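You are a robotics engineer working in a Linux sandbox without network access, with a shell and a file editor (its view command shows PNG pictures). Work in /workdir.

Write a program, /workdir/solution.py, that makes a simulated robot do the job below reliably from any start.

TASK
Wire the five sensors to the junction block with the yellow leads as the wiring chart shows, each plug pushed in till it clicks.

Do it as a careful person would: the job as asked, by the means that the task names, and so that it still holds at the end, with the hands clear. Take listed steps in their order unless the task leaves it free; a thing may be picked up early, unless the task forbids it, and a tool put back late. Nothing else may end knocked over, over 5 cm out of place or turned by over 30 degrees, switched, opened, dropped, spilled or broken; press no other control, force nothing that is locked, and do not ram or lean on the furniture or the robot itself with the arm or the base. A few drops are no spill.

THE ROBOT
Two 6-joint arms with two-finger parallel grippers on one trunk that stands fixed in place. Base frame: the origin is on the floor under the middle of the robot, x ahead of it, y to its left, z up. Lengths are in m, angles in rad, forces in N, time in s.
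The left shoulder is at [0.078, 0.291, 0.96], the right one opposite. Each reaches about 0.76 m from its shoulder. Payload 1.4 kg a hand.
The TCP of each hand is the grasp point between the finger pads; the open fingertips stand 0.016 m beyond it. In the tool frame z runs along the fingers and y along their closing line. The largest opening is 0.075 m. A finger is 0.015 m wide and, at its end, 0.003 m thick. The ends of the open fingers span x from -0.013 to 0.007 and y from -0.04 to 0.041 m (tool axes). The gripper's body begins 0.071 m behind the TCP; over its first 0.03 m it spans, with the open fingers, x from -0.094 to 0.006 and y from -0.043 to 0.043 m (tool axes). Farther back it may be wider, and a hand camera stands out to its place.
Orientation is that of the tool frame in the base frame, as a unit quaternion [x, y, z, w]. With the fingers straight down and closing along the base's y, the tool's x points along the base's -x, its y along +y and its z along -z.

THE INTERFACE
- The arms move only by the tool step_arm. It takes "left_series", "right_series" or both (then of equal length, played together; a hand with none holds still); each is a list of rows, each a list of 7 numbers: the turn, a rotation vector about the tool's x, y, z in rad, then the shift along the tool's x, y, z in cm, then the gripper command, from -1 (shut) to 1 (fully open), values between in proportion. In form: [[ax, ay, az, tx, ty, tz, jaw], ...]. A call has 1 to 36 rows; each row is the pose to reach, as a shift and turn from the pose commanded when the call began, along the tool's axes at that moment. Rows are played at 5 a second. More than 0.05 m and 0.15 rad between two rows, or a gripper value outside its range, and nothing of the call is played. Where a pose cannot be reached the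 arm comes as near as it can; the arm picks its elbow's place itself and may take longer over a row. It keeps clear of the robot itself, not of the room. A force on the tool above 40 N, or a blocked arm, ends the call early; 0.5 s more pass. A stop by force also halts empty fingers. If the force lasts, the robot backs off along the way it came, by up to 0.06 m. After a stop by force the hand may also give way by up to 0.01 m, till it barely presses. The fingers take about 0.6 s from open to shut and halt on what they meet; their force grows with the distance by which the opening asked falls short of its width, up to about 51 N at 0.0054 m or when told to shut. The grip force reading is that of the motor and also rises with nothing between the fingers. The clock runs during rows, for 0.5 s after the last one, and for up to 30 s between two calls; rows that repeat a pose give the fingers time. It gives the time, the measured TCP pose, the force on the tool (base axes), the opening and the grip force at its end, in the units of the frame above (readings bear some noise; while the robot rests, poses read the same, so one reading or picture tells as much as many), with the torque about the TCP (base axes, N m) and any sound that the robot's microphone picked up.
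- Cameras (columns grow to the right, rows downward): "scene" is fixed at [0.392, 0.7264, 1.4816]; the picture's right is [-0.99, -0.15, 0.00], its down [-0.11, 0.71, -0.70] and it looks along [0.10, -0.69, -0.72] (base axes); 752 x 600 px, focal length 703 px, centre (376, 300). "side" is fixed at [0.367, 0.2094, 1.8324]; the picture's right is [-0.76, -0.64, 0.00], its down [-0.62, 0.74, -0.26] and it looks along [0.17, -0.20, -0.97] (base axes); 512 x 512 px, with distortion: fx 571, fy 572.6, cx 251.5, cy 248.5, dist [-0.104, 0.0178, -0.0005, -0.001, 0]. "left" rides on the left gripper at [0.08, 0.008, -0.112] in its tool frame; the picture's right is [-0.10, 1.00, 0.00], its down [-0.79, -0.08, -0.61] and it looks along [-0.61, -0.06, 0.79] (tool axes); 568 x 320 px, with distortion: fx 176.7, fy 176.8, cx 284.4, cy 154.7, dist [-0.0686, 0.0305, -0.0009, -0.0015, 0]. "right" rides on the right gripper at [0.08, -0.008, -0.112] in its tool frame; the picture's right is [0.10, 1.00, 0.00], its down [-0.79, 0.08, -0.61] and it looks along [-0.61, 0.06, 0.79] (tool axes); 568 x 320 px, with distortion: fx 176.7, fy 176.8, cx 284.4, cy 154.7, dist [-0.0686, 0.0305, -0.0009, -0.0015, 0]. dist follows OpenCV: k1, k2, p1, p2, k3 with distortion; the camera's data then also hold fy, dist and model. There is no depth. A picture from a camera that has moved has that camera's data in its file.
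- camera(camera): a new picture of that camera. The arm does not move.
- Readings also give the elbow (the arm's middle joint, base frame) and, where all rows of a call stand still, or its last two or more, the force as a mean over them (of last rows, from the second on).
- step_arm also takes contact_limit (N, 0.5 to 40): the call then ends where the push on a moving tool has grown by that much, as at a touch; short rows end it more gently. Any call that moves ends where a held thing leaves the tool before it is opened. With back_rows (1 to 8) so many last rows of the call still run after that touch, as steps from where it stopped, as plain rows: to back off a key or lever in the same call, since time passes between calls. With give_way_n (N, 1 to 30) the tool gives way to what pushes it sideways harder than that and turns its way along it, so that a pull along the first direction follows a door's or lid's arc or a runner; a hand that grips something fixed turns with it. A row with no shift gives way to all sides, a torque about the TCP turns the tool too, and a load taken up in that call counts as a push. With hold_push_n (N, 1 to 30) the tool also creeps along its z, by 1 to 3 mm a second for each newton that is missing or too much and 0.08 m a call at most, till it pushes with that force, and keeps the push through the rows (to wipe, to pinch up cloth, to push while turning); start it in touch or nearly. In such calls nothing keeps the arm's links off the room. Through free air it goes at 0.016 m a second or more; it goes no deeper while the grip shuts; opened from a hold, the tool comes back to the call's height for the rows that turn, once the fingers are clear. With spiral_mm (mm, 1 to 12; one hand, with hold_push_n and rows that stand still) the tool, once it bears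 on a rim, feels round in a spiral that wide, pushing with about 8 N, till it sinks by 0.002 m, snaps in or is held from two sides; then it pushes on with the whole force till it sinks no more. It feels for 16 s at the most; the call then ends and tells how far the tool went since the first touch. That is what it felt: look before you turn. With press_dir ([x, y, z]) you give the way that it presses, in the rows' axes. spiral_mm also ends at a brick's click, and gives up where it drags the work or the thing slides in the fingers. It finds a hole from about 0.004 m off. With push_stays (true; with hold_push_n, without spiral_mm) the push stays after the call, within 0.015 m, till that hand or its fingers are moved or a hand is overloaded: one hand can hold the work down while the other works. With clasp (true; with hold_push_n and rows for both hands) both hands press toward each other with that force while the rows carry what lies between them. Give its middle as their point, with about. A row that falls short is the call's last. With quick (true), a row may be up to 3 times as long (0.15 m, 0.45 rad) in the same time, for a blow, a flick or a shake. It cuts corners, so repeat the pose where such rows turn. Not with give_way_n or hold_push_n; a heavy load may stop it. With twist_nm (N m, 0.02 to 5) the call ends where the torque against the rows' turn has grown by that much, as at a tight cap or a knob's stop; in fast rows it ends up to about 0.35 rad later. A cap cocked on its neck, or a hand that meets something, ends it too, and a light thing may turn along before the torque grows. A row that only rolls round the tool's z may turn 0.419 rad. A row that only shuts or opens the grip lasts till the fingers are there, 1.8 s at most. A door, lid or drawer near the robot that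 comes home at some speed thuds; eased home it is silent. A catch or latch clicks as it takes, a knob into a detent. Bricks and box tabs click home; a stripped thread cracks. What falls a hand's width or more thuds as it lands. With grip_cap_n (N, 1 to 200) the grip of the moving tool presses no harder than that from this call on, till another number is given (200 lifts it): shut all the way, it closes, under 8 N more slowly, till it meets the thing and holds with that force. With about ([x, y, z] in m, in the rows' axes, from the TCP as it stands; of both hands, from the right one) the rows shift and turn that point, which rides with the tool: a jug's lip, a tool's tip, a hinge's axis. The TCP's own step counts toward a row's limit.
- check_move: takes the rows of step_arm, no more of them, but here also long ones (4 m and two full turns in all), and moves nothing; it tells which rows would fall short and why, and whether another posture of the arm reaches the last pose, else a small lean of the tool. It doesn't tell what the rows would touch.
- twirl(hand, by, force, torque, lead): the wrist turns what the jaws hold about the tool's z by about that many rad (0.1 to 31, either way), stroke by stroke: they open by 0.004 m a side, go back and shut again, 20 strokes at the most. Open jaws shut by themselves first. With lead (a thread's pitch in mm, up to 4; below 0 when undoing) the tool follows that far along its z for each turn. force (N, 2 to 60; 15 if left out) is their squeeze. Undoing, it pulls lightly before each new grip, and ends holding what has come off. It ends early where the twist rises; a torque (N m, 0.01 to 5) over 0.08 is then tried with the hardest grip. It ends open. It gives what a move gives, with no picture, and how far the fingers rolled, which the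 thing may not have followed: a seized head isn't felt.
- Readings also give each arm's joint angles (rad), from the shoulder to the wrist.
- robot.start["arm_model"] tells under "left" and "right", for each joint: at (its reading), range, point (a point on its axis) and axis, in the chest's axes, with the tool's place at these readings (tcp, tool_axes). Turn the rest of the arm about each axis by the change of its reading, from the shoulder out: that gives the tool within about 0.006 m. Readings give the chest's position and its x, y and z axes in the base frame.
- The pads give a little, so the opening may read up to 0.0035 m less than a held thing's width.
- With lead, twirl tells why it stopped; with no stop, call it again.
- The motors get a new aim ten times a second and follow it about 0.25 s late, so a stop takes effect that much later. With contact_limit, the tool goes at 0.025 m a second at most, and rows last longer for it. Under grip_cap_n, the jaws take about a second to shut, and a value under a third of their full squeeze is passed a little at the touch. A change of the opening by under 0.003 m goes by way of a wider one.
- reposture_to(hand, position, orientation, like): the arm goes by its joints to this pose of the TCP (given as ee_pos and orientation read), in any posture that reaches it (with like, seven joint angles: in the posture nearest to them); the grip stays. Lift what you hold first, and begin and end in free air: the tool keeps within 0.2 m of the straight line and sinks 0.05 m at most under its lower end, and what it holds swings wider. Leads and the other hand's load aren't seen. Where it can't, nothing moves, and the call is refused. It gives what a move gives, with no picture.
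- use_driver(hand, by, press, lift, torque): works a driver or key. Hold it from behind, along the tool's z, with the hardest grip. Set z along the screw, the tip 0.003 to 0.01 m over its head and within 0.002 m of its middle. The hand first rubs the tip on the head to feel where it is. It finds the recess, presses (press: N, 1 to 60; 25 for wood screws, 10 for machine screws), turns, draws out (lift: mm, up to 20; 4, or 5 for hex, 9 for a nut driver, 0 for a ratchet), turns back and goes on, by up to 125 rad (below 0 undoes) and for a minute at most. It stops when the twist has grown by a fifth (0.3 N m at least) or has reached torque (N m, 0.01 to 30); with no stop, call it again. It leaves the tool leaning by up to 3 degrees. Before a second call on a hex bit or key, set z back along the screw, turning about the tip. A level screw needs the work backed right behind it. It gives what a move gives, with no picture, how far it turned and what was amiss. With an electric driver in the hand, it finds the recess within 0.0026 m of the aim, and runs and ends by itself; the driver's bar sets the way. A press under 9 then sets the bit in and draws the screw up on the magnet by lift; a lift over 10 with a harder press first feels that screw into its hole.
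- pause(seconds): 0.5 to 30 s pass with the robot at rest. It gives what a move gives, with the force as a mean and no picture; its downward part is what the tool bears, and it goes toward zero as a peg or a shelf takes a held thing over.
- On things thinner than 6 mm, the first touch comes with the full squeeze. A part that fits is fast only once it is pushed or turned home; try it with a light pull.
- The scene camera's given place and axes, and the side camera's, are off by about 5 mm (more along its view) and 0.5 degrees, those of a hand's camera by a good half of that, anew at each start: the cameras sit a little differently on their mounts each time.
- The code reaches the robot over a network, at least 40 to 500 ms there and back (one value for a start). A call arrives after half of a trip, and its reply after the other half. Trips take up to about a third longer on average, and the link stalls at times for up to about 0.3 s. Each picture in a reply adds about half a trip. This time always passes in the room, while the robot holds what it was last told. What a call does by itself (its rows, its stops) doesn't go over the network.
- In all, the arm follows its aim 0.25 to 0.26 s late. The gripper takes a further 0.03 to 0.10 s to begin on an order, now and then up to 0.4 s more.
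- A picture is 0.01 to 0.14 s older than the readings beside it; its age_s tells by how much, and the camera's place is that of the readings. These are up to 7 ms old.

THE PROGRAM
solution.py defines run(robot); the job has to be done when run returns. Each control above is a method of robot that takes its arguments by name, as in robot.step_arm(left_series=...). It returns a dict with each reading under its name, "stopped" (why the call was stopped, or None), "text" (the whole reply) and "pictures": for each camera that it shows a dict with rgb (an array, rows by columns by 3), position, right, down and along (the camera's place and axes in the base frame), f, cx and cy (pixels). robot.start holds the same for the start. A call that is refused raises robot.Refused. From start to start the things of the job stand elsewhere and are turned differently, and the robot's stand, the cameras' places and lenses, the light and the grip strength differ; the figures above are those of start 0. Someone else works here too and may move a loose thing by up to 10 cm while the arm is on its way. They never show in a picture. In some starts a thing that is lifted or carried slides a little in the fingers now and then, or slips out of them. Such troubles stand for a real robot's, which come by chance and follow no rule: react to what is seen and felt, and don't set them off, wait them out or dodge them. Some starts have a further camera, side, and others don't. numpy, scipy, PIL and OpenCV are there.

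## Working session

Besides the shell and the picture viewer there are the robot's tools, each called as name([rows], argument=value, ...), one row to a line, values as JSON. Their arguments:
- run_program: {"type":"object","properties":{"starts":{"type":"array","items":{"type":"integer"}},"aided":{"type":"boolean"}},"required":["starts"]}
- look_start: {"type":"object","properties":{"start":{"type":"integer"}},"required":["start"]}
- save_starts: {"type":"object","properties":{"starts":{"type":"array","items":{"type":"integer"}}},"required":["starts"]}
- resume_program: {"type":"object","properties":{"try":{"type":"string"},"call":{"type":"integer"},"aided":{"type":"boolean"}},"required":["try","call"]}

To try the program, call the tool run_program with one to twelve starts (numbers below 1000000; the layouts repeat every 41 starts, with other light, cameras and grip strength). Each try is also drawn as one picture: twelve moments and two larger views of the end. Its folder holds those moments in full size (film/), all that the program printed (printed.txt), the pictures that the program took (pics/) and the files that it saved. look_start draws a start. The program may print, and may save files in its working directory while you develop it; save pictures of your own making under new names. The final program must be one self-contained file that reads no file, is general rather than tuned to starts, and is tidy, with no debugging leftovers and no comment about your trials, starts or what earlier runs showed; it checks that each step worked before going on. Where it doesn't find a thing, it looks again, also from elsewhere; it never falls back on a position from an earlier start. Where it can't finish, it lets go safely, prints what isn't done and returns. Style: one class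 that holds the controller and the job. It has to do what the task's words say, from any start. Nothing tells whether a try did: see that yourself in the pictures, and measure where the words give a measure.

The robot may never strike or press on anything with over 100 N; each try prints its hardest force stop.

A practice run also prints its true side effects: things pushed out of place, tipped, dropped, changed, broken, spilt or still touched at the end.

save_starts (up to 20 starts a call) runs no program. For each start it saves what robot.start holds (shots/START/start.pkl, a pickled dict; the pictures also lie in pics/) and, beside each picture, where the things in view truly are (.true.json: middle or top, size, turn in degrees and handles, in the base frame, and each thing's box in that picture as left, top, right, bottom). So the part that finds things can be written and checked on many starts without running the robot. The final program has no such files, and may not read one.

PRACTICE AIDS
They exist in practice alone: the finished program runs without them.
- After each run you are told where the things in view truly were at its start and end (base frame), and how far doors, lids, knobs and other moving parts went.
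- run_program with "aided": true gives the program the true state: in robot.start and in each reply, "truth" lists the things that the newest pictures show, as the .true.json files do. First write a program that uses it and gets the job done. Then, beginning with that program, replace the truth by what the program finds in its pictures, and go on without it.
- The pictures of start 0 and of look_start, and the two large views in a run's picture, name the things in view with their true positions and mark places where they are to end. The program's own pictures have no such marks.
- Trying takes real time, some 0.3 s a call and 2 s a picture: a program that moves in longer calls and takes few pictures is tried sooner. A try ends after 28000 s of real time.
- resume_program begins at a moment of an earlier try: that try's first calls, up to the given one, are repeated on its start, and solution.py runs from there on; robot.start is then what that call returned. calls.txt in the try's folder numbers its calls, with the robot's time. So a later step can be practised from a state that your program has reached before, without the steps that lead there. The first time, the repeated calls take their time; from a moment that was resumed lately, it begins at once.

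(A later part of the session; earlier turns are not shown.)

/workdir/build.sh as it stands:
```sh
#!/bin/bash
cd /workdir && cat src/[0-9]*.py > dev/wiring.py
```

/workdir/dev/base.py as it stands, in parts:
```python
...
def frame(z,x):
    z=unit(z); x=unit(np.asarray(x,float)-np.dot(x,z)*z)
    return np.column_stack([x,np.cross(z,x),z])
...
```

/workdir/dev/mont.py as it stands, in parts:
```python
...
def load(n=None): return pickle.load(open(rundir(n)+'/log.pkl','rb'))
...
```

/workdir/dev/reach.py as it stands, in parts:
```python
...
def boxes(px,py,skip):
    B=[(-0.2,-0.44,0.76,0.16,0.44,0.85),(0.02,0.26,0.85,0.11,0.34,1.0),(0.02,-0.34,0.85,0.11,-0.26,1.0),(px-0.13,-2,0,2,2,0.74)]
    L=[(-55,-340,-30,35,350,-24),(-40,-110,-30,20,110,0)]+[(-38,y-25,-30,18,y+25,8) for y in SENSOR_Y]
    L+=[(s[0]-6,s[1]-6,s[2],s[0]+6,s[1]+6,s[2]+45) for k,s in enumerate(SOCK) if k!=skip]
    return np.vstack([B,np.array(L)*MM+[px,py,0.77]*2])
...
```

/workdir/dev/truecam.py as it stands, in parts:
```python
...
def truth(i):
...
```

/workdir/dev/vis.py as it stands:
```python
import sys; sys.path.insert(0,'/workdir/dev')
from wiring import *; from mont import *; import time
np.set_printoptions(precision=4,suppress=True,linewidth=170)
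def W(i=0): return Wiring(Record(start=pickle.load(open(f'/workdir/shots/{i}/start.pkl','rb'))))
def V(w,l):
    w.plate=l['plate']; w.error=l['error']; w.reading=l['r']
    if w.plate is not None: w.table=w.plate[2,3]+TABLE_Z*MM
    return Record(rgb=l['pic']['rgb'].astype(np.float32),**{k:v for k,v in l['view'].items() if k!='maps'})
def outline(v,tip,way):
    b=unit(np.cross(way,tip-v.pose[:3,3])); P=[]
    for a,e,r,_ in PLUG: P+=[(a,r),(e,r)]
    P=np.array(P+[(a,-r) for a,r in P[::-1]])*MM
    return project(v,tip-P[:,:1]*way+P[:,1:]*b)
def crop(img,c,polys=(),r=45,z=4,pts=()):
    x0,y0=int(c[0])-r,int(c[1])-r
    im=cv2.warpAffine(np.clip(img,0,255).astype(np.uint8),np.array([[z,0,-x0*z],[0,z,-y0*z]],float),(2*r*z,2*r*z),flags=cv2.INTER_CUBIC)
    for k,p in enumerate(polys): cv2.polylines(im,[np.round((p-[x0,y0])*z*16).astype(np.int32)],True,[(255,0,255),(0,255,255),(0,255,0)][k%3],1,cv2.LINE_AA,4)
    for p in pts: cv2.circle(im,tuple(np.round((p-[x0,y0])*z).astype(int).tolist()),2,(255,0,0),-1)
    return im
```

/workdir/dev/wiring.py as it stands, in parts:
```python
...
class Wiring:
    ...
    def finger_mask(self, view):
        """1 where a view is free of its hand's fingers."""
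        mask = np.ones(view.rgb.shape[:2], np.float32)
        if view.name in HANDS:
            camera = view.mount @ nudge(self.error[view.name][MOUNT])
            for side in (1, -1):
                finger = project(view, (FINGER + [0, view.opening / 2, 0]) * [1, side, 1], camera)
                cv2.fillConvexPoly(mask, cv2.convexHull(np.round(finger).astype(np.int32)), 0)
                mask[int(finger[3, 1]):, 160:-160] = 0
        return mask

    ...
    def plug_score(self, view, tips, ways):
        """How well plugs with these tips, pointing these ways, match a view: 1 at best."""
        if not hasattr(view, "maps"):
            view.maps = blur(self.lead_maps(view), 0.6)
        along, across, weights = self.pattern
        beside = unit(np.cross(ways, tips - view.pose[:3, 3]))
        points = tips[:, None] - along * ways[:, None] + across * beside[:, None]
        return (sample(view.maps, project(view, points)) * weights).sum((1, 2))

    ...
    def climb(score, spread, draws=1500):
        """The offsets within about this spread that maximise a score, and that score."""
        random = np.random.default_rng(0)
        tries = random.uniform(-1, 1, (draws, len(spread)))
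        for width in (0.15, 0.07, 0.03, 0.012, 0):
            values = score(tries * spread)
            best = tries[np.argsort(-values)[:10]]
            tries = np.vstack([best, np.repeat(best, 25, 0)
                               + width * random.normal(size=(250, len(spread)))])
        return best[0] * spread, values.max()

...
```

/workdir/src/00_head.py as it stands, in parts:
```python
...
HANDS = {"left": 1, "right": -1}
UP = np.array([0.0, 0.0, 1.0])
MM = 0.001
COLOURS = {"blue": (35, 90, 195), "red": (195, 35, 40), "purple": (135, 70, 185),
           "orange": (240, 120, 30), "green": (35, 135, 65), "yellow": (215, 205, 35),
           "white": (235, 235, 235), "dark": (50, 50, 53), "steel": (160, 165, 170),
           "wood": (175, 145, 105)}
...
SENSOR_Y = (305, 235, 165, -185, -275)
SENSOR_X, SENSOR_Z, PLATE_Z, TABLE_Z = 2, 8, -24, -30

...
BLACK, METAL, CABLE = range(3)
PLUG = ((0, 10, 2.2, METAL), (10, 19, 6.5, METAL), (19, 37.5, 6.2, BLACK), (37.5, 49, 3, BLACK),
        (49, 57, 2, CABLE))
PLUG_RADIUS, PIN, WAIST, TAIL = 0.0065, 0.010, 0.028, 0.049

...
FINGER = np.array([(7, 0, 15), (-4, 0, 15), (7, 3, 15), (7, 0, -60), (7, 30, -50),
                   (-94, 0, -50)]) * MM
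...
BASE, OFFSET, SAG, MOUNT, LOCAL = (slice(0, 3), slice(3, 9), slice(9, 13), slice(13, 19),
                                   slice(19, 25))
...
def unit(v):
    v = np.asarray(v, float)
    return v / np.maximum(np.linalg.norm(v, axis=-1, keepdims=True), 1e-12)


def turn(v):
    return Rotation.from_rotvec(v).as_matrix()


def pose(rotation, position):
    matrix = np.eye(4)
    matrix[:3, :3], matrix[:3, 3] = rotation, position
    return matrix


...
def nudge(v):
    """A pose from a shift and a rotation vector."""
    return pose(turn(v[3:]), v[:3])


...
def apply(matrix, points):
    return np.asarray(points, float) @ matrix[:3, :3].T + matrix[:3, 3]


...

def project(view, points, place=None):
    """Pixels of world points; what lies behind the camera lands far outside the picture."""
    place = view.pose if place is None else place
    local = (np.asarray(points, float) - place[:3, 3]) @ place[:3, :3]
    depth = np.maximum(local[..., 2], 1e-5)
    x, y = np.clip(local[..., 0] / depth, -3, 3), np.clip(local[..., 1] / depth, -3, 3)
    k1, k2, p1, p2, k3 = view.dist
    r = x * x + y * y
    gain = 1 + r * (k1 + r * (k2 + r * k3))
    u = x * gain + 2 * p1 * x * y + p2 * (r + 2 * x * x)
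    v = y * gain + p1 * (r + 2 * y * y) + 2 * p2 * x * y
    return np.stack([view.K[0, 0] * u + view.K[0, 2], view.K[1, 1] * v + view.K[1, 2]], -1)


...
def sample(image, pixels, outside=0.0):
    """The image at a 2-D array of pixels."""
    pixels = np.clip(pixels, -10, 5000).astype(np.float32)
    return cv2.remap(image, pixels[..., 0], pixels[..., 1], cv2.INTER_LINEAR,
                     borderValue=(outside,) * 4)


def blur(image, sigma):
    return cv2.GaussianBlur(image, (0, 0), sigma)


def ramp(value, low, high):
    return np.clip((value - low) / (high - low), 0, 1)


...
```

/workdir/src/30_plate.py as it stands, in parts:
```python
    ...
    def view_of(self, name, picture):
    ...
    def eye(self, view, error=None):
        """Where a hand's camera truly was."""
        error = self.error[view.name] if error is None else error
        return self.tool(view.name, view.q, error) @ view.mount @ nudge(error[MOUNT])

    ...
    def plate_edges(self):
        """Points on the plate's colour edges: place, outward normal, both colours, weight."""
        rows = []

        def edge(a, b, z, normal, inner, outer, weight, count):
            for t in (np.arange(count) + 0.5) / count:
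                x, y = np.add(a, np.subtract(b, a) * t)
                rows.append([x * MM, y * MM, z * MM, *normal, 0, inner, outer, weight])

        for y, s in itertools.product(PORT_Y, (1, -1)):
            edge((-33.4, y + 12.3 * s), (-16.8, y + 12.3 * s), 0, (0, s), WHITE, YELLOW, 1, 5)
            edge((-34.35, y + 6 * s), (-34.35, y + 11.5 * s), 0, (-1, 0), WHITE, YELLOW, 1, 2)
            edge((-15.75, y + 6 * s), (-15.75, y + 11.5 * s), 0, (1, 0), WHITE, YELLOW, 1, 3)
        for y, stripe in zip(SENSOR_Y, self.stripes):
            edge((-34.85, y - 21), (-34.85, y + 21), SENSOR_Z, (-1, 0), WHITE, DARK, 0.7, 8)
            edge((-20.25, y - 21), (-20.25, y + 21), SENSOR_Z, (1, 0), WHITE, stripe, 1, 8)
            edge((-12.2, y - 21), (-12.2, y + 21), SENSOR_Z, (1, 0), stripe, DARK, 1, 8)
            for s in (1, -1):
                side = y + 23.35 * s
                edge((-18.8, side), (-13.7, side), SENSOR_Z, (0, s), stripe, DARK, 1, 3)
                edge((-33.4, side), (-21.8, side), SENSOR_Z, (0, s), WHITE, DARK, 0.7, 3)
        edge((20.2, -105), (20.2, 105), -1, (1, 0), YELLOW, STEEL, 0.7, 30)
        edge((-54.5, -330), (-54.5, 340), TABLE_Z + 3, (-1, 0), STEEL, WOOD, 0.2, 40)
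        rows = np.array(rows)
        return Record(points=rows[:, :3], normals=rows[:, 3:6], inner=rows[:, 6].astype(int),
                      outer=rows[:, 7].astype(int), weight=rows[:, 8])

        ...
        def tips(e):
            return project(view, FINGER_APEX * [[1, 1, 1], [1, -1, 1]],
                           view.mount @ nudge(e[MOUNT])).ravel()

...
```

View /workdir/tmp/m.png

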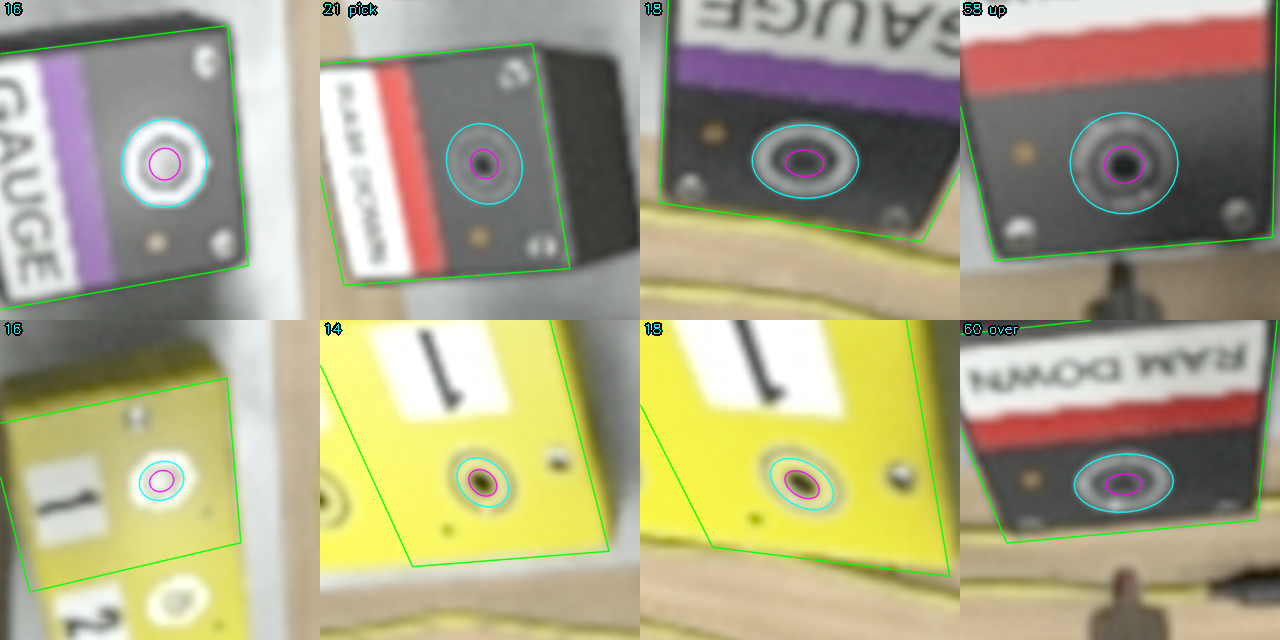

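```bash
cd /workdir; python3 - <<'EOF'
s=open('src/00_head.py').read()
s=s.replace("2, 8, -24, -30","2, 8, -26, -32")
s=s.replace("(10, 19, 6.5, METAL), (19, 37.5, 6.2, BLACK), (37.5, 49, 3, BLACK)","(10, 19, 6.3, METAL), (19, 38.5, 5.8, BLACK), (38.5, 49, 3, BLACK)")
open('src/00_head.py','w').write(s)
s=open('src/30_plate.py').read()
s=s.replace("TABLE_Z + 3","TABLE_Z + 4")
open('src/30_plate.py','w').write(s)
EOF
cat > src/40_plug.py <<'EOF'

    # ------------------------------------------------------ seeing plugs and leads

    def camera_in_hand(self, view):
        return view.mount @ nudge(self.error[view.name][MOUNT])

    def finger_mask(self, view):
        """1 where a view is free of its hand's fingers."""
        mask = np.ones(view.rgb.shape[:2], np.float32)
        if view.name in HANDS:
            for side in (1, -1):
                finger = project(view, (FINGER + [0, view.opening / 2, 0]) * [1, side, 1],
                                 self.camera_in_hand(view))
                cv2.fillConvexPoly(mask, cv2.convexHull(np.round(finger).astype(np.int32)), 0)
                mask[int(finger[3, 1]):, 160:-160] = 0
        return mask

    def lead_maps(self, view):
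        """How black, metallic and cable-yellow each pixel is against the wood, and if it counts."""
        if not hasattr(view, "maps"):
            rgb = view.rgb + 4
            r, g, b = np.moveaxis(rgb, 2, 0)
            wooden = (r > 1.15 * b) & (r < 2.3 * b) & (g < 0.97 * r) & (g > 0.65 * r) & (r > 60)
            wood = np.median(rgb[wooden], 0) if wooden.sum() > 500 else COLOURS["wood"]
            r, g, b = np.moveaxis(np.log(rgb / wood), 2, 0)
            cable = ramp(g - b, 0.1, 0.35) * ramp(g - r, 0, 0.07) * ramp(g, -1.6, -1.1)
            black = ramp(np.exp(g), 0.7, 0.3) * (1 - cable) * ramp(b - r, -0.15, 0.15)
            metal = ramp(b - r, 0.04, 0.25) * (1 - 0.6 * black)
            maps = np.dstack([black, metal, cable, np.ones_like(g)]).astype(np.float32)
            view.maps = blur(maps * self.finger_mask(view)[..., None], 0.5)
        return view.maps

    @staticmethod
    def plug_pattern():
        """Points in and around a plug: along, across, pixels further out; each map's weight."""
        rows = []
        for begin, end, radius, look in PLUG:
            count, weights = round((end - begin) / 2.2), np.r_[np.eye(3)[look], -0.5]
            for along, side in itertools.product(
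                    begin + (np.arange(count) + 0.5) * (end - begin) / count, (1, -1)):
                for share, out in ((0.75, 1.3), (0.25, 2.5)) if radius > 5 else ((0.35, 1.5),):
                    rows.append([along * MM, side * share * radius * MM, 0, *weights])
                    rows.append([along * MM, side * radius * MM, side * out, *-weights])
        rows += [[along * MM, across * MM, 0, -0.5, -1, 0, 0.5]
                 for along in (-1.2, -3) for across in (-1, 0, 1)]
        rows = np.array(rows)
        return rows[:, :3].T, rows[:, 3:] / (0.5 * len(rows))

    def plug_score(self, view, tips, ways):
        """How well plugs with these tips, pointing these ways, match a view: 1 at best."""
        (along, across, out), weights = self.pattern
        rays = tips - view.pose[:3, 3]
        across = across + out * (rays @ view.pose[:3, 2:3]) / view.K[0, 0]
        points = (tips[:, None] - along[:, None] * ways[:, None]
                  + across[..., None] * unit(np.cross(ways, rays))[:, None])
        return (sample(self.lead_maps(view), project(view, points)) * weights).sum((1, 2))

    @staticmethod
    def climb(score, spread, draws=1500):
        """The offsets within about this spread that maximise a score, and that score."""
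        random = np.random.default_rng(0)
        tries = np.vstack([np.zeros(len(spread)), random.uniform(-1, 1, (draws, len(spread)))])
        for width in (0.15, 0.07, 0.03, 0.012, 0):
            values = score(tries * spread)
            best = tries[np.argsort(-values)[:8]]
            tries = np.vstack([best, np.repeat(best, 20, 0)
                               + width * random.normal(size=(160, len(spread)))])
        return best[0] * spread, values.max()

    def fit_plug(self, view, waist, way, reach, swing, draws=1500):
        """The lying plug that a view shows near this one."""
        def plugs(offsets):
            return waist + offsets * [1, 1, 0], turn(offsets * UP) @ way

        def score(offsets):
            waists, ways = plugs(offsets)
            return self.plug_score(view, waists + WAIST * ways, ways)

        offsets, match = self.climb(score, [reach, reach, swing], draws)
        waist, way = plugs(offsets)
        return Record(waist=waist, way=way, match=match)

    def find_plugs(self, view):
        """All that looks like a plug lying on the table or the plate, the best first."""
        cell = 0.002
        grid = np.stack(np.meshgrid(np.arange(-0.14, 0.42, cell), np.arange(-0.56, 0.58, cell),
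                                    [TABLE_Z * MM + PLUG_RADIUS], indexing="ij"), -1)[:, :, 0]
        flat = sample(self.lead_maps(view), project(view, apply(self.plate, grid)))
        black = flat[..., BLACK]
        spots = blur(black - cv2.morphologyEx(black, cv2.MORPH_OPEN, np.ones((13, 13))), 2)
        near_cable = cv2.dilate(blur(flat[..., CABLE], 1), np.ones((41, 41))) > 0.15
        peaks = (spots == cv2.dilate(spots, np.ones((7, 7)))) & (spots > 0.25) & near_cable
        places = grid[peaks][np.argsort(-spots[peaks])]
        places = places[gap(places, self.fittings()[1:]).min(1) > 0.003][:40]
        plugs = [self.fit_plug(view, apply(self.plate, place), self.plate[:3, 1], 0.006, np.pi, 500)
                 for place in places]
        return sorted(plugs, key=lambda plug: -plug.match)

    def trace(self, view, plugs):
        """For each two plugs, the cost of the best lead-long yellow line that joins them."""
        step, bends = 0.008, np.linspace(-0.45, 0.45, 11)
        cable = self.lead_maps(view)[..., CABLE]
        cable = cable - cv2.morphologyEx(cable, cv2.MORPH_OPEN, np.ones((15, 15)))
        tails = np.array([plug.waist - (TAIL - WAIST) * plug.way for plug in plugs])[:, :2]
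        headings = np.array([np.arctan2(plug.way[1], plug.way[0]) for plug in plugs])
        costs = np.full((len(plugs),) * 2, float(LEAD / step))
        for index, tail in enumerate(tails):
            at, heading, cost = tail[None], headings[[index]] + np.pi, np.zeros(1)
            for count in range(1, round(LEAD / step) + 3):
                heading = (heading[:, None] + bends).ravel()
                cost = (cost[:, None] + 4 * bends ** 2).ravel()
                at = np.repeat(at, len(bends), 0) + step * np.c_[np.cos(heading), np.sin(heading)]
                points = np.c_[at, np.full(len(at), self.table + 0.002 + 0.004 / count)]
                cost = cost + 1 - sample(cable, project(view, points[None]))[0]
                order = np.argsort(cost)
                cells = np.round(np.c_[at / 0.002, heading / 0.2][order]) @ [1, 2e3, 4e6]
                keep = order[np.sort(np.unique(cells, return_index=True)[1])[:400]]
                at, heading, cost = at[keep], heading[keep], cost[keep]
                arrival = (cost[:, None] + ((at[:, None] - tails) ** 2).sum(2) / 0.005 ** 2
                           + 4 * (1 - np.cos(heading[:, None] - headings))
                           + ((count * step - LEAD) / 0.008) ** 2)
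                costs[index] = np.minimum(costs[index], arrival.min(0))
        return np.minimum(costs, costs.T)
EOF
cat > src/15_clear.py <<'EOF'

    # ----------------------------------------------------------------- clearance

    @staticmethod
    def fittings():
        """The plate, the block and the sensors as boxes in the plate's frame."""
        return np.array([(-55, -340, TABLE_Z, 35, 350, PLATE_Z), (-40, -110, TABLE_Z, 20, 110, 0)]
                        + [(-38, y - 25, TABLE_Z, 18, y + 25, SENSOR_Z) for y in SENSOR_Y]) * MM
EOF
python3 - <<'EOF'
s=open('/workdir/src/00_head.py').read()
s=s.replace("PLUG_RADIUS, PIN, WAIST, TAIL = 0.0065, 0.010, 0.028, 0.049","PLUG_RADIUS, PIN, WAIST, TAIL, LEAD = 0.0065, 0.010, 0.028, 0.049, 0.508")
s=s.replace('''def project(''','''def gap(points, boxes):
    """The distance of each point from each box (low corner, high corner); negative inside."""
    out = np.maximum(boxes[:, :3] - points[:, None], points[:, None] - boxes[:, 3:])
    return np.linalg.norm(np.maximum(out, 0), axis=2) + np.minimum(out.max(2), 0)


def project(''')
open('/workdir/src/00_head.py','w').write(s)
EOF
./build.sh; cat > dev/t3.py <<'EOF'
import sys; sys.path.insert(0,'/workdir/dev')
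from truecam import truth
from vis import *
P=pickle.load(open('/workdir/tmp/plates.pkl','rb'))
for i in eval(sys.argv[1]):
    w=W(i); w.plate=P[i,'scene']; w.table=w.plate[2,3]+TABLE_Z*MM; v=w.view_of('scene',w.robot.start['pictures']['scene']); t=time.time()
    F=w.find_plugs(v); T=[p for l in truth(i) for p in l]; got={}; false=[]
    for f in F:
        d=[np.linalg.norm((f.waist+0.0055*f.way-c)[:2]) for c,a in T]; k=int(np.argmin(d))
        if d[k]<0.02 and k not in got: got[k]=f; f.ang=np.degrees(np.arccos(np.clip(f.way@T[k][1],-1,1)))
        elif k not in got or np.linalg.norm(f.waist-got[k].waist)>0.011: false.append(round(float(f.match),2))
    t1=time.time(); ks=sorted(got); C=w.trace(v,[got[k] for k in ks]); tr=[C[a,b] for a in range(len(ks)) for b in range(a) if ks[a]//2==ks[b]//2]; fa=[C[a,b] for a in range(len(ks)) for b in range(a) if ks[a]//2!=ks[b]//2]
    print(i,len(got),len(T),np.round(sorted(f.match for f in got.values())[:4],2),'ang',int(max(f.ang for f in got.values())),'false',false[:3],'trace',np.round(tr).astype(int),np.round(sorted(fa)[:3]).astype(int),f'{t1-t:.1f} {time.time()-t1:.1f}')
EOF
python3 dev/t3.py "range(20)"
```

```text
0 10 10 [0.51 0.53 0.53 0.54] ang 3 false [0.35, 0.33, 0.32] trace [3 5 4 3 5] [ 7  9 10] 0.8 1.0
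1 10 10 [0.56 0.6  0.6  0.62] ang 2 false [0.38, 0.18] trace [3 2 2 2 2] [64 64 64] 0.4 0.9
2 10 10 [0.46 0.48 0.5  0.52] ang 3 false [0.36, 0.24, 0.23] trace [8 6 4 5 5] [16 21 37] 0.4 0.9
3 10 10 [0.44 0.47 0.47 0.48] ang 3 false [0.27, 0.21, 0.15] trace [7 8 6 6 6] [10 13 18] 0.5 0.9
4 9 10 [0.36 0.5  0.52 0.53] ang 14 false [0.33, 0.32, 0.29] trace [14  9  6 16] [24 32 64] 0.4 0.8
5 10 10 [0.46 0.47 0.53 0.53] ang 5 false [0.37, 0.37, 0.3] trace [4 4 3 4 5] [20 46 59] 0.5 1.0
6 10 10 [0.52 0.55 0.57 0.57] ang 2 false [0.39, 0.23, 0.2] trace [3 3 4 3 4] [55 64 64] 0.5 0.9
7 10 10 [0.52 0.53 0.54 0.58] ang 3 false [0.34, 0.25, 0.25] trace [3 3 3 3 3] [16 23 30] 0.5 1.1
8 10 10 [0.58 0.61 0.62 0.62] ang 1 false [0.41, 0.38, 0.35] trace [5 5 7 4 5] [11 34 64] 0.9 0.9
9 6 10 [0.52 0.64 0.65 0.68] ang 3 false [0.38, 0.38, 0.34] trace [3] [64 64 64] 0.5 0.5
10 9 10 [0.55 0.59 0.61 0.61] ang 3 false [0.36, 0.35, 0.29] trace [3 3 3 3] [25 50 64] 0.6 0.8
11 10 10 [0.4  0.55 0.57 0.57] ang 1 false [0.21, 0.2, 0.17] trace [3 4 4 3 3] [43 50 64] 0.5 0.9
12 5 10 [0.39 0.47 0.48 0.49] ang 11 false [0.52, 0.46, 0.46] trace [] [64 64 64] 0.4 0.3
13 10 10 [0.46 0.47 0.48 0.52] ang 3 false [0.37, 0.37, 0.32] trace [4 4 4 2 5] [27 52 57] 0.7 0.8
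14 10 10 [0.47 0.53 0.54 0.55] ang 5 false [0.35, 0.34, 0.28] trace [4 4 3 4 3] [ 7  8 59] 0.4 0.7
15 10 10 [0.46 0.48 0.49 0.51] ang 178 false [0.27, 0.27, 0.25] trace [37  3  4  3 11] [ 4  6 15] 0.6 0.9
16 10 10 [0.48 0.49 0.52 0.54] ang 4 false [0.35, 0.26, 0.24] trace [4 4 5 5 4] [51 64 64] 0.5 1.0
17 10 10 [0.53 0.57 0.58 0.6 ] ang 3 false [0.32, 0.3, 0.3] trace [3 3 3 2 3] [3 3 4] 0.6 0.8
18 10 10 [0.48 0.49 0.5  0.51] ang 5 false [0.34, 0.29, 0.28] trace [6 6 4 4 6] [10 10 14] 0.5 0.8
19 10 10 [0.37 0.37 0.38 0.41] ang 4 false [0.33, 0.3, 0.3] trace [12 10 14 19 28] [19 28 32] 0.7 0.8
```

```bash
cd /workdir && ls -la . src dev && cat build.sh && cat src/00_head.py src/10_kin.py src/15_clear.py
```

```text
.:
total 44
drwxr-xr-x  9 agent agent 4096 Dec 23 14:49 .
drwxr-xr-x 22 root  root  4096 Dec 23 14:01 ..
-rwxr-xr-x  1 agent agent   61 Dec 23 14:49 build.sh
drwxr-xr-x  3 agent agent 4096 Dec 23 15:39 dev
drwxr-xr-x  2 agent agent 4096 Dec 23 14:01 pics
drwxr-xr-x 29 agent agent 4096 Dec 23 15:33 runs
drwxr-xr-x 22 agent agent 4096 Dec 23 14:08 shots
-rw-r--r--  1 agent agent  827 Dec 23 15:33 solution.py
drwxr-xr-x  2 agent agent 4096 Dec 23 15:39 src
drwxr-xr-x  3 agent agent 4096 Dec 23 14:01 start0
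drwxr-xr-x  2 agent agent 4096 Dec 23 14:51 tmp

dev:
total 116
drwxr-xr-x 3 agent agent  4096 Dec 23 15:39 .
drwxr-xr-x 9 agent agent  4096 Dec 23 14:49 ..
drwxr-xr-x 2 agent agent  4096 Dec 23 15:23 __pycache__
-rw-r--r-- 1 agent agent   940 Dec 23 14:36 ba.py
-rw-r--r-- 1 agent agent  2086 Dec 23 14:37 ba2.py
-rw-r--r-- 1 agent agent  2830 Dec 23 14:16 base.py
-rw-r--r-- 1 agent agent  1277 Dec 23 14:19 cam.py
-rw-r--r-- 1 agent agent  2148 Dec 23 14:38 kfit.py
-rw-r--r-- 1 agent agent  1513 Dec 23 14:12 kin.py
-rw-r--r-- 1 agent agent  5514 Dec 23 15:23 lab.py
-rw-r--r-- 1 agent agent  1466 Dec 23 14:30 mont.py
-rw-r--r-- 1 agent agent  2248 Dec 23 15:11 reach.py
-rw-r--r-- 1 agent agent  5558 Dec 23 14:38 reg0.py
-rw-r--r-- 1 agent agent   738 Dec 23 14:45 t1.py
-rw-r--r-- 1 agent agent   781 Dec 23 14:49 t2.py
-rw-r--r-- 1 agent agent  1182 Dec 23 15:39 t3.py
-rw-r--r-- 1 agent agent  1397 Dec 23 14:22 truecam.py
-rw-r--r-- 1 agent agent  1197 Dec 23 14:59 vis.py
-rw-r--r-- 1 agent agent 36257 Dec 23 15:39 wiring.py

src:
total 60
drwxr-xr-x 2 agent agent  4096 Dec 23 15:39 .
drwxr-xr-x 9 agent agent  4096 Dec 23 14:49 ..
-rw-r--r-- 1 agent agent  5718 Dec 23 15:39 00_head.py
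-rw-r--r-- 1 agent agent  5065 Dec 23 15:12 10_kin.py
-rw-r--r-- 1 agent agent   400 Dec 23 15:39 15_clear.py
-rw-r--r-- 1 agent agent  4744 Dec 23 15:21 20_move.py
-rw-r--r-- 1 agent agent 13241 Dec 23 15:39 30_plate.py
-rw-r--r-- 1 agent agent  7089 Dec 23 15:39 40_plug.py
#!/bin/bash
cd /workdir && cat src/[0-9]*.py > dev/wiring.py
"""Wire five sensors to the junction block as the wiring chart shows."""
import itertools
from types import SimpleNamespace as Record

import cv2
import numpy as np
from scipy.optimize import least_squares, linear_sum_assignment
from scipy.spatial.transform import Rotation

HANDS = {"left": 1, "right": -1}
UP = np.array([0.0, 0.0, 1.0])
MM = 0.001

COLOURS = {"blue": (35, 90, 195), "red": (195, 35, 40), "purple": (135, 70, 185),
           "orange": (240, 120, 30), "green": (35, 135, 65), "yellow": (215, 205, 35),
           "white": (235, 235, 235), "dark": (50, 50, 53), "steel": (160, 165, 170),
           "wood": (175, 145, 105)}
YELLOW, WHITE, DARK, STEEL, WOOD = range(5, 10)
SENSOR_NAMES = ("RAM UP", "RAM DOWN", "GAUGE", "FEEDER", "DIAL")

# The mounting plate in mm, from the mouth of the middle port: x away from the labels, y along it.
PORT_Y = (84, 42, 0, -42, -84)
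SENSOR_Y = (305, 235, 165, -185, -275)
SENSOR_X, SENSOR_Z, PLATE_Z, TABLE_Z = 2, 8, -26, -32

# A plug from its tip back, in mm: where each part begins and ends, its radius and its look.
BLACK, METAL, CABLE = range(3)
PLUG = ((0, 10, 2.2, METAL), (10, 19, 6.3, METAL), (19, 38.5, 5.8, BLACK), (38.5, 49, 3, BLACK),
        (49, 57, 2, CABLE))
PLUG_RADIUS, PIN, WAIST, TAIL, LEAD = 0.0065, 0.010, 0.028, 0.049, 0.508

# The hand in its tool frame.
FINGER_APEX = np.array([0.006, 0.0387, 0.0145])
FINGER = np.array([(7, 0, 15), (-4, 0, 15), (7, 3, 15), (7, 0, -60), (7, 30, -50),
                   (-94, 0, -50)]) * MM
JOINT_STIFFNESS = np.array([80, 80, 80, 12, 12, 12])
JOINT_LAG = np.array([0.005, 0.012, 0.009, 0.010, 0.009, 0.007])

# What is calibrated for each arm, and the spread expected of it.
BASE, OFFSET, SAG, MOUNT, LOCAL = (slice(0, 3), slice(3, 9), slice(9, 13), slice(13, 19),
                                   slice(19, 25))
SPREAD = np.r_[[0.012] * 3, 0.015, 0.01, 0.015, 0.035, 0.025, 0.05, [0.008] * 4,
               [0.003] * 3, [0.007] * 3, [0.0012] * 3, [0.004] * 3]


def unit(v):
    v = np.asarray(v, float)
    return v / np.maximum(np.linalg.norm(v, axis=-1, keepdims=True), 1e-12)


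def turn(v):
    return Rotation.from_rotvec(v).as_matrix()


def pose(rotation, position):
    matrix = np.eye(4)
    matrix[:3, :3], matrix[:3, 3] = rotation, position
    return matrix


def axes(z, x):
    """The rotation with this z axis and its x axis nearest to x."""
    z = unit(z)
    x = unit(np.asarray(x, float) - np.dot(x, z) * z)
    return np.column_stack([x, np.cross(z, x), z])


def nudge(v):
    """A pose from a shift and a rotation vector."""
    return pose(turn(v[3:]), v[:3])


def between(a, b):
    """The shift and rotation vector that lead from pose a to pose b, in a's axes."""
    step = np.linalg.inv(a) @ b
    return np.r_[step[:3, 3], Rotation.from_matrix(step[:3, :3]).as_rotvec()]


def apply(matrix, points):
    return np.asarray(points, float) @ matrix[:3, :3].T + matrix[:3, 3]


def shifted(matrix, by):
    return pose(matrix[:3, :3], matrix[:3, 3] + by)


def gap(points, boxes):
    """The distance of each point from each box (low corner, high corner); negative inside."""
    out = np.maximum(boxes[:, :3] - points[:, None], points[:, None] - boxes[:, 3:])
    return np.linalg.norm(np.maximum(out, 0), axis=2) + np.minimum(out.max(2), 0)


def project(view, points, place=None):
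    """Pixels of world points; what lies behind the camera lands far outside the picture."""
    place = view.pose if place is None else place
    local = (np.asarray(points, float) - place[:3, 3]) @ place[:3, :3]
    depth = np.maximum(local[..., 2], 1e-5)
    x, y = np.clip(local[..., 0] / depth, -3, 3), np.clip(local[..., 1] / depth, -3, 3)
    k1, k2, p1, p2, k3 = view.dist
    r = x * x + y * y
    gain = 1 + r * (k1 + r * (k2 + r * k3))
    u = x * gain + 2 * p1 * x * y + p2 * (r + 2 * x * x)
    v = y * gain + p1 * (r + 2 * y * y) + 2 * p2 * x * y
    return np.stack([view.K[0, 0] * u + view.K[0, 2], view.K[1, 1] * v + view.K[1, 2]], -1)


def sight(view, pixels):
    """Unit directions of pixels in the world."""
    pixels = np.asarray(pixels, float)
    flat = cv2.undistortPointsIter(pixels.reshape(-1, 1, 2), view.K, view.dist, None, None,
                                   (3, 30, 1e-8)).reshape(-1, 2)
    rays = np.c_[flat, np.ones(len(flat))] @ view.pose[:3, :3].T
    return unit(rays).reshape(pixels.shape[:-1] + (3,))


def at_height(view, pixels, z):
    rays, eye = sight(view, pixels), view.pose[:3, 3]
    return eye + rays * (z - eye[2]) / np.minimum(rays[..., 2:], -1e-3)


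def sample(image, pixels, outside=0.0):
    """The image at a 2-D array of pixels."""
    pixels = np.clip(pixels, -10, 5000).astype(np.float32)
    return cv2.remap(image, pixels[..., 0], pixels[..., 1], cv2.INTER_LINEAR,
                     borderValue=(outside,) * 4)


def blur(image, sigma):
    return cv2.GaussianBlur(image, (0, 0), sigma)


def ramp(value, low, high):
    return np.clip((value - low) / (high - low), 0, 1)


class Wiring:
    """The controller of both arms and the wiring job."""

    def __init__(self, robot):
        self.robot = robot
        self.reading = dict(robot.start)
        self.links = {hand: self.measure_links(hand) for hand in HANDS}
        self.error = {hand: np.zeros(len(SPREAD)) for hand in HANDS}
        self.doubt = {hand: np.diag(SPREAD ** 2) for hand in HANDS}
        self.aim = {hand: self.joints(hand) for hand in HANDS}
        self.load = {hand: np.zeros(6) for hand in HANDS}
        self.sounds = []
        self.fixed_at = dict(self.aim)
        self.jaw = {hand: 1.0 for hand in HANDS}
        self.stripes = list(range(5))
        self.pattern = self.plug_pattern()
        self.plate = None
        self.table = None

    # ---------------------------------------------------------------- kinematics

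    def measure_links(self, hand):
        """Link lengths and joint ranges, from the arm model turned to a square posture."""
        model = self.robot.start["arm_model"][hand]
        square = np.array([0, 0, 0, np.pi / 2, 0, np.pi / 2, 0])
        chain, points, ranges = pose(np.eye(3), self.robot.start["chest position"]), [], []
        for joint, along in zip((0, 1, 3, 4, 5, 6), (2, 1, 1, 1, 2, 0)):
            point = apply(chain, model["point"][joint])
            axis = chain[:3, :3] @ unit(model["axis"][joint])
            rotation = turn(axis * (square[joint] - model["at"][joint]))
            chain = pose(rotation, point - rotation @ point) @ chain
            points.append(point)
            ranges.append(np.sort(np.sign(axis[along]) * (model["range"][joint] - square[joint])))
        fore, tcp = points[3] - points[2], apply(chain, model["tcp"])
        return Record(foot=np.r_[points[0][:2], points[1][2]], shoulder=(points[1] - points[0])[0],
                      upper=(points[2] - points[1])[2], fore=np.hypot(fore[0], fore[2]),
                      bend=np.arctan2(fore[0], fore[2]), wrist=(points[4] - points[3])[0],
                      tool=np.array([points[5][2] - tcp[2], 0, tcp[0] - points[4][0]]),
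                      ranges=np.array(ranges))

    def forward(self, hand, q):
        arm = self.links[hand]
        fore, pitch = q[1] + q[2] + arm.bend, q[1] + q[2] + q[3]
        reach = (arm.shoulder + arm.upper * np.sin(q[1]) + arm.fore * np.sin(fore)
                 + arm.wrist * np.cos(pitch))
        height = arm.upper * np.cos(q[1]) + arm.fore * np.cos(fore) - arm.wrist * np.sin(pitch)
        a, b, c, d, e = turn([[0, 0, q[0]], [0, pitch, 0], [0, 0, q[4]], [q[5], 0, 0],
                              [0, np.pi / 2, 0]])
        rotation = a @ b @ c @ d @ e
        return pose(rotation, arm.foot + a @ [reach, 0, height] + rotation @ arm.tool)

    def inverse(self, hand, tool):
        """Joint angles for a pose; beyond reach the elbow's angle leaves its range."""
        arm = self.links[hand]
        centre = apply(tool, -arm.tool) - arm.foot
        swing = np.arctan2(centre[1], centre[0])
        m = turn([0, 0, -swing]) @ tool[:3, :3]
        pitch = np.arctan2(-m[2, 2], m[0, 2])
        reach = np.hypot(centre[0], centre[1]) - arm.shoulder - arm.wrist * np.cos(pitch)
        height = centre[2] + arm.wrist * np.sin(pitch)
        cosine = (reach ** 2 + height ** 2 - arm.upper ** 2 - arm.fore ** 2) / (
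            2 * arm.upper * arm.fore)
        elbow = np.arccos(max(cosine, -1)) if cosine <= 1 else 1 - cosine
        lean = np.arctan2(reach, height) - np.arctan2(arm.fore * np.sin(elbow),
                                                      arm.upper + arm.fore * np.cos(elbow))
        return np.array([swing, lean, elbow - arm.bend, pitch - lean - elbow + arm.bend,
                         np.arcsin(np.clip(m[1, 2], -1, 1)), np.arctan2(m[1, 0], m[1, 1])])

    def jacobian(self, hand, q, point):
        """How a point of the tool moves with each joint."""
        here = apply(self.forward(hand, q), point)
        return np.array([apply(self.forward(hand, q + 1e-5 * step), point) - here
                         for step in np.eye(6)]).T / 1e-5

    def margin(self, hand, q):
        """How far (rad) a posture is from the joints' ends and from a straight elbow."""
        arm = self.links[hand]
        return min((q - arm.ranges[:, 0]).min(), (arm.ranges[:, 1] - q).min(),
                   (q[2] + arm.bend - 0.2) / 2)

    def read_pose(self, hand):
        return pose(Rotation.from_quat(self.reading[hand + "_orientation"]).as_matrix(),
                    self.reading[hand + "_ee_pos"])

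    def joints(self, hand):
        return self.inverse(hand, self.read_pose(hand))

    @staticmethod
    def joint_error(q, error):
        pitch = q[1] + q[2] + q[3]
        load = [2 * np.sin(q[1]) - 1, np.cos(q[1] + q[2]) - 1, np.cos(pitch),
                np.sin(pitch) * np.sin(q[4])]
        return error[OFFSET] + np.r_[0, error[SAG] * load, 0]

    def kinship(self, hand, q):
        """How much of the error seen at the last camera fix still holds in posture q."""
        return np.exp(-np.linalg.norm(q - self.fixed_at[hand]) / 0.8)

    def tool(self, hand, q=None, error=None):
        """Where the tool truly is when the joints read q."""
        q = self.joints(hand) if q is None else q
        error = self.error[hand] if error is None else error
        arm = shifted(self.forward(hand, q + self.joint_error(q, error)), error[BASE])
        return arm @ nudge(error[LOCAL] * self.kinship(hand, q))

    def posture(self, hand, tool):
        """The joint readings at which the tool truly has this pose."""
        error = self.error[hand]
        tool = shifted(tool, -error[BASE])
        q = self.inverse(hand, tool) - error[OFFSET]
        tool = tool @ nudge(-error[LOCAL] * self.kinship(hand, q))
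        return self.inverse(hand, tool) - self.joint_error(q, error)

    # ----------------------------------------------------------------- clearance

    @staticmethod
    def fittings():
        """The plate, the block and the sensors as boxes in the plate's frame."""
        return np.array([(-55, -340, TABLE_Z, 35, 350, PLATE_Z), (-40, -110, TABLE_Z, 20, 110, 0)]
                        + [(-38, y - 25, TABLE_Z, 18, y + 25, SENSOR_Z) for y in SENSOR_Y]) * MM
```

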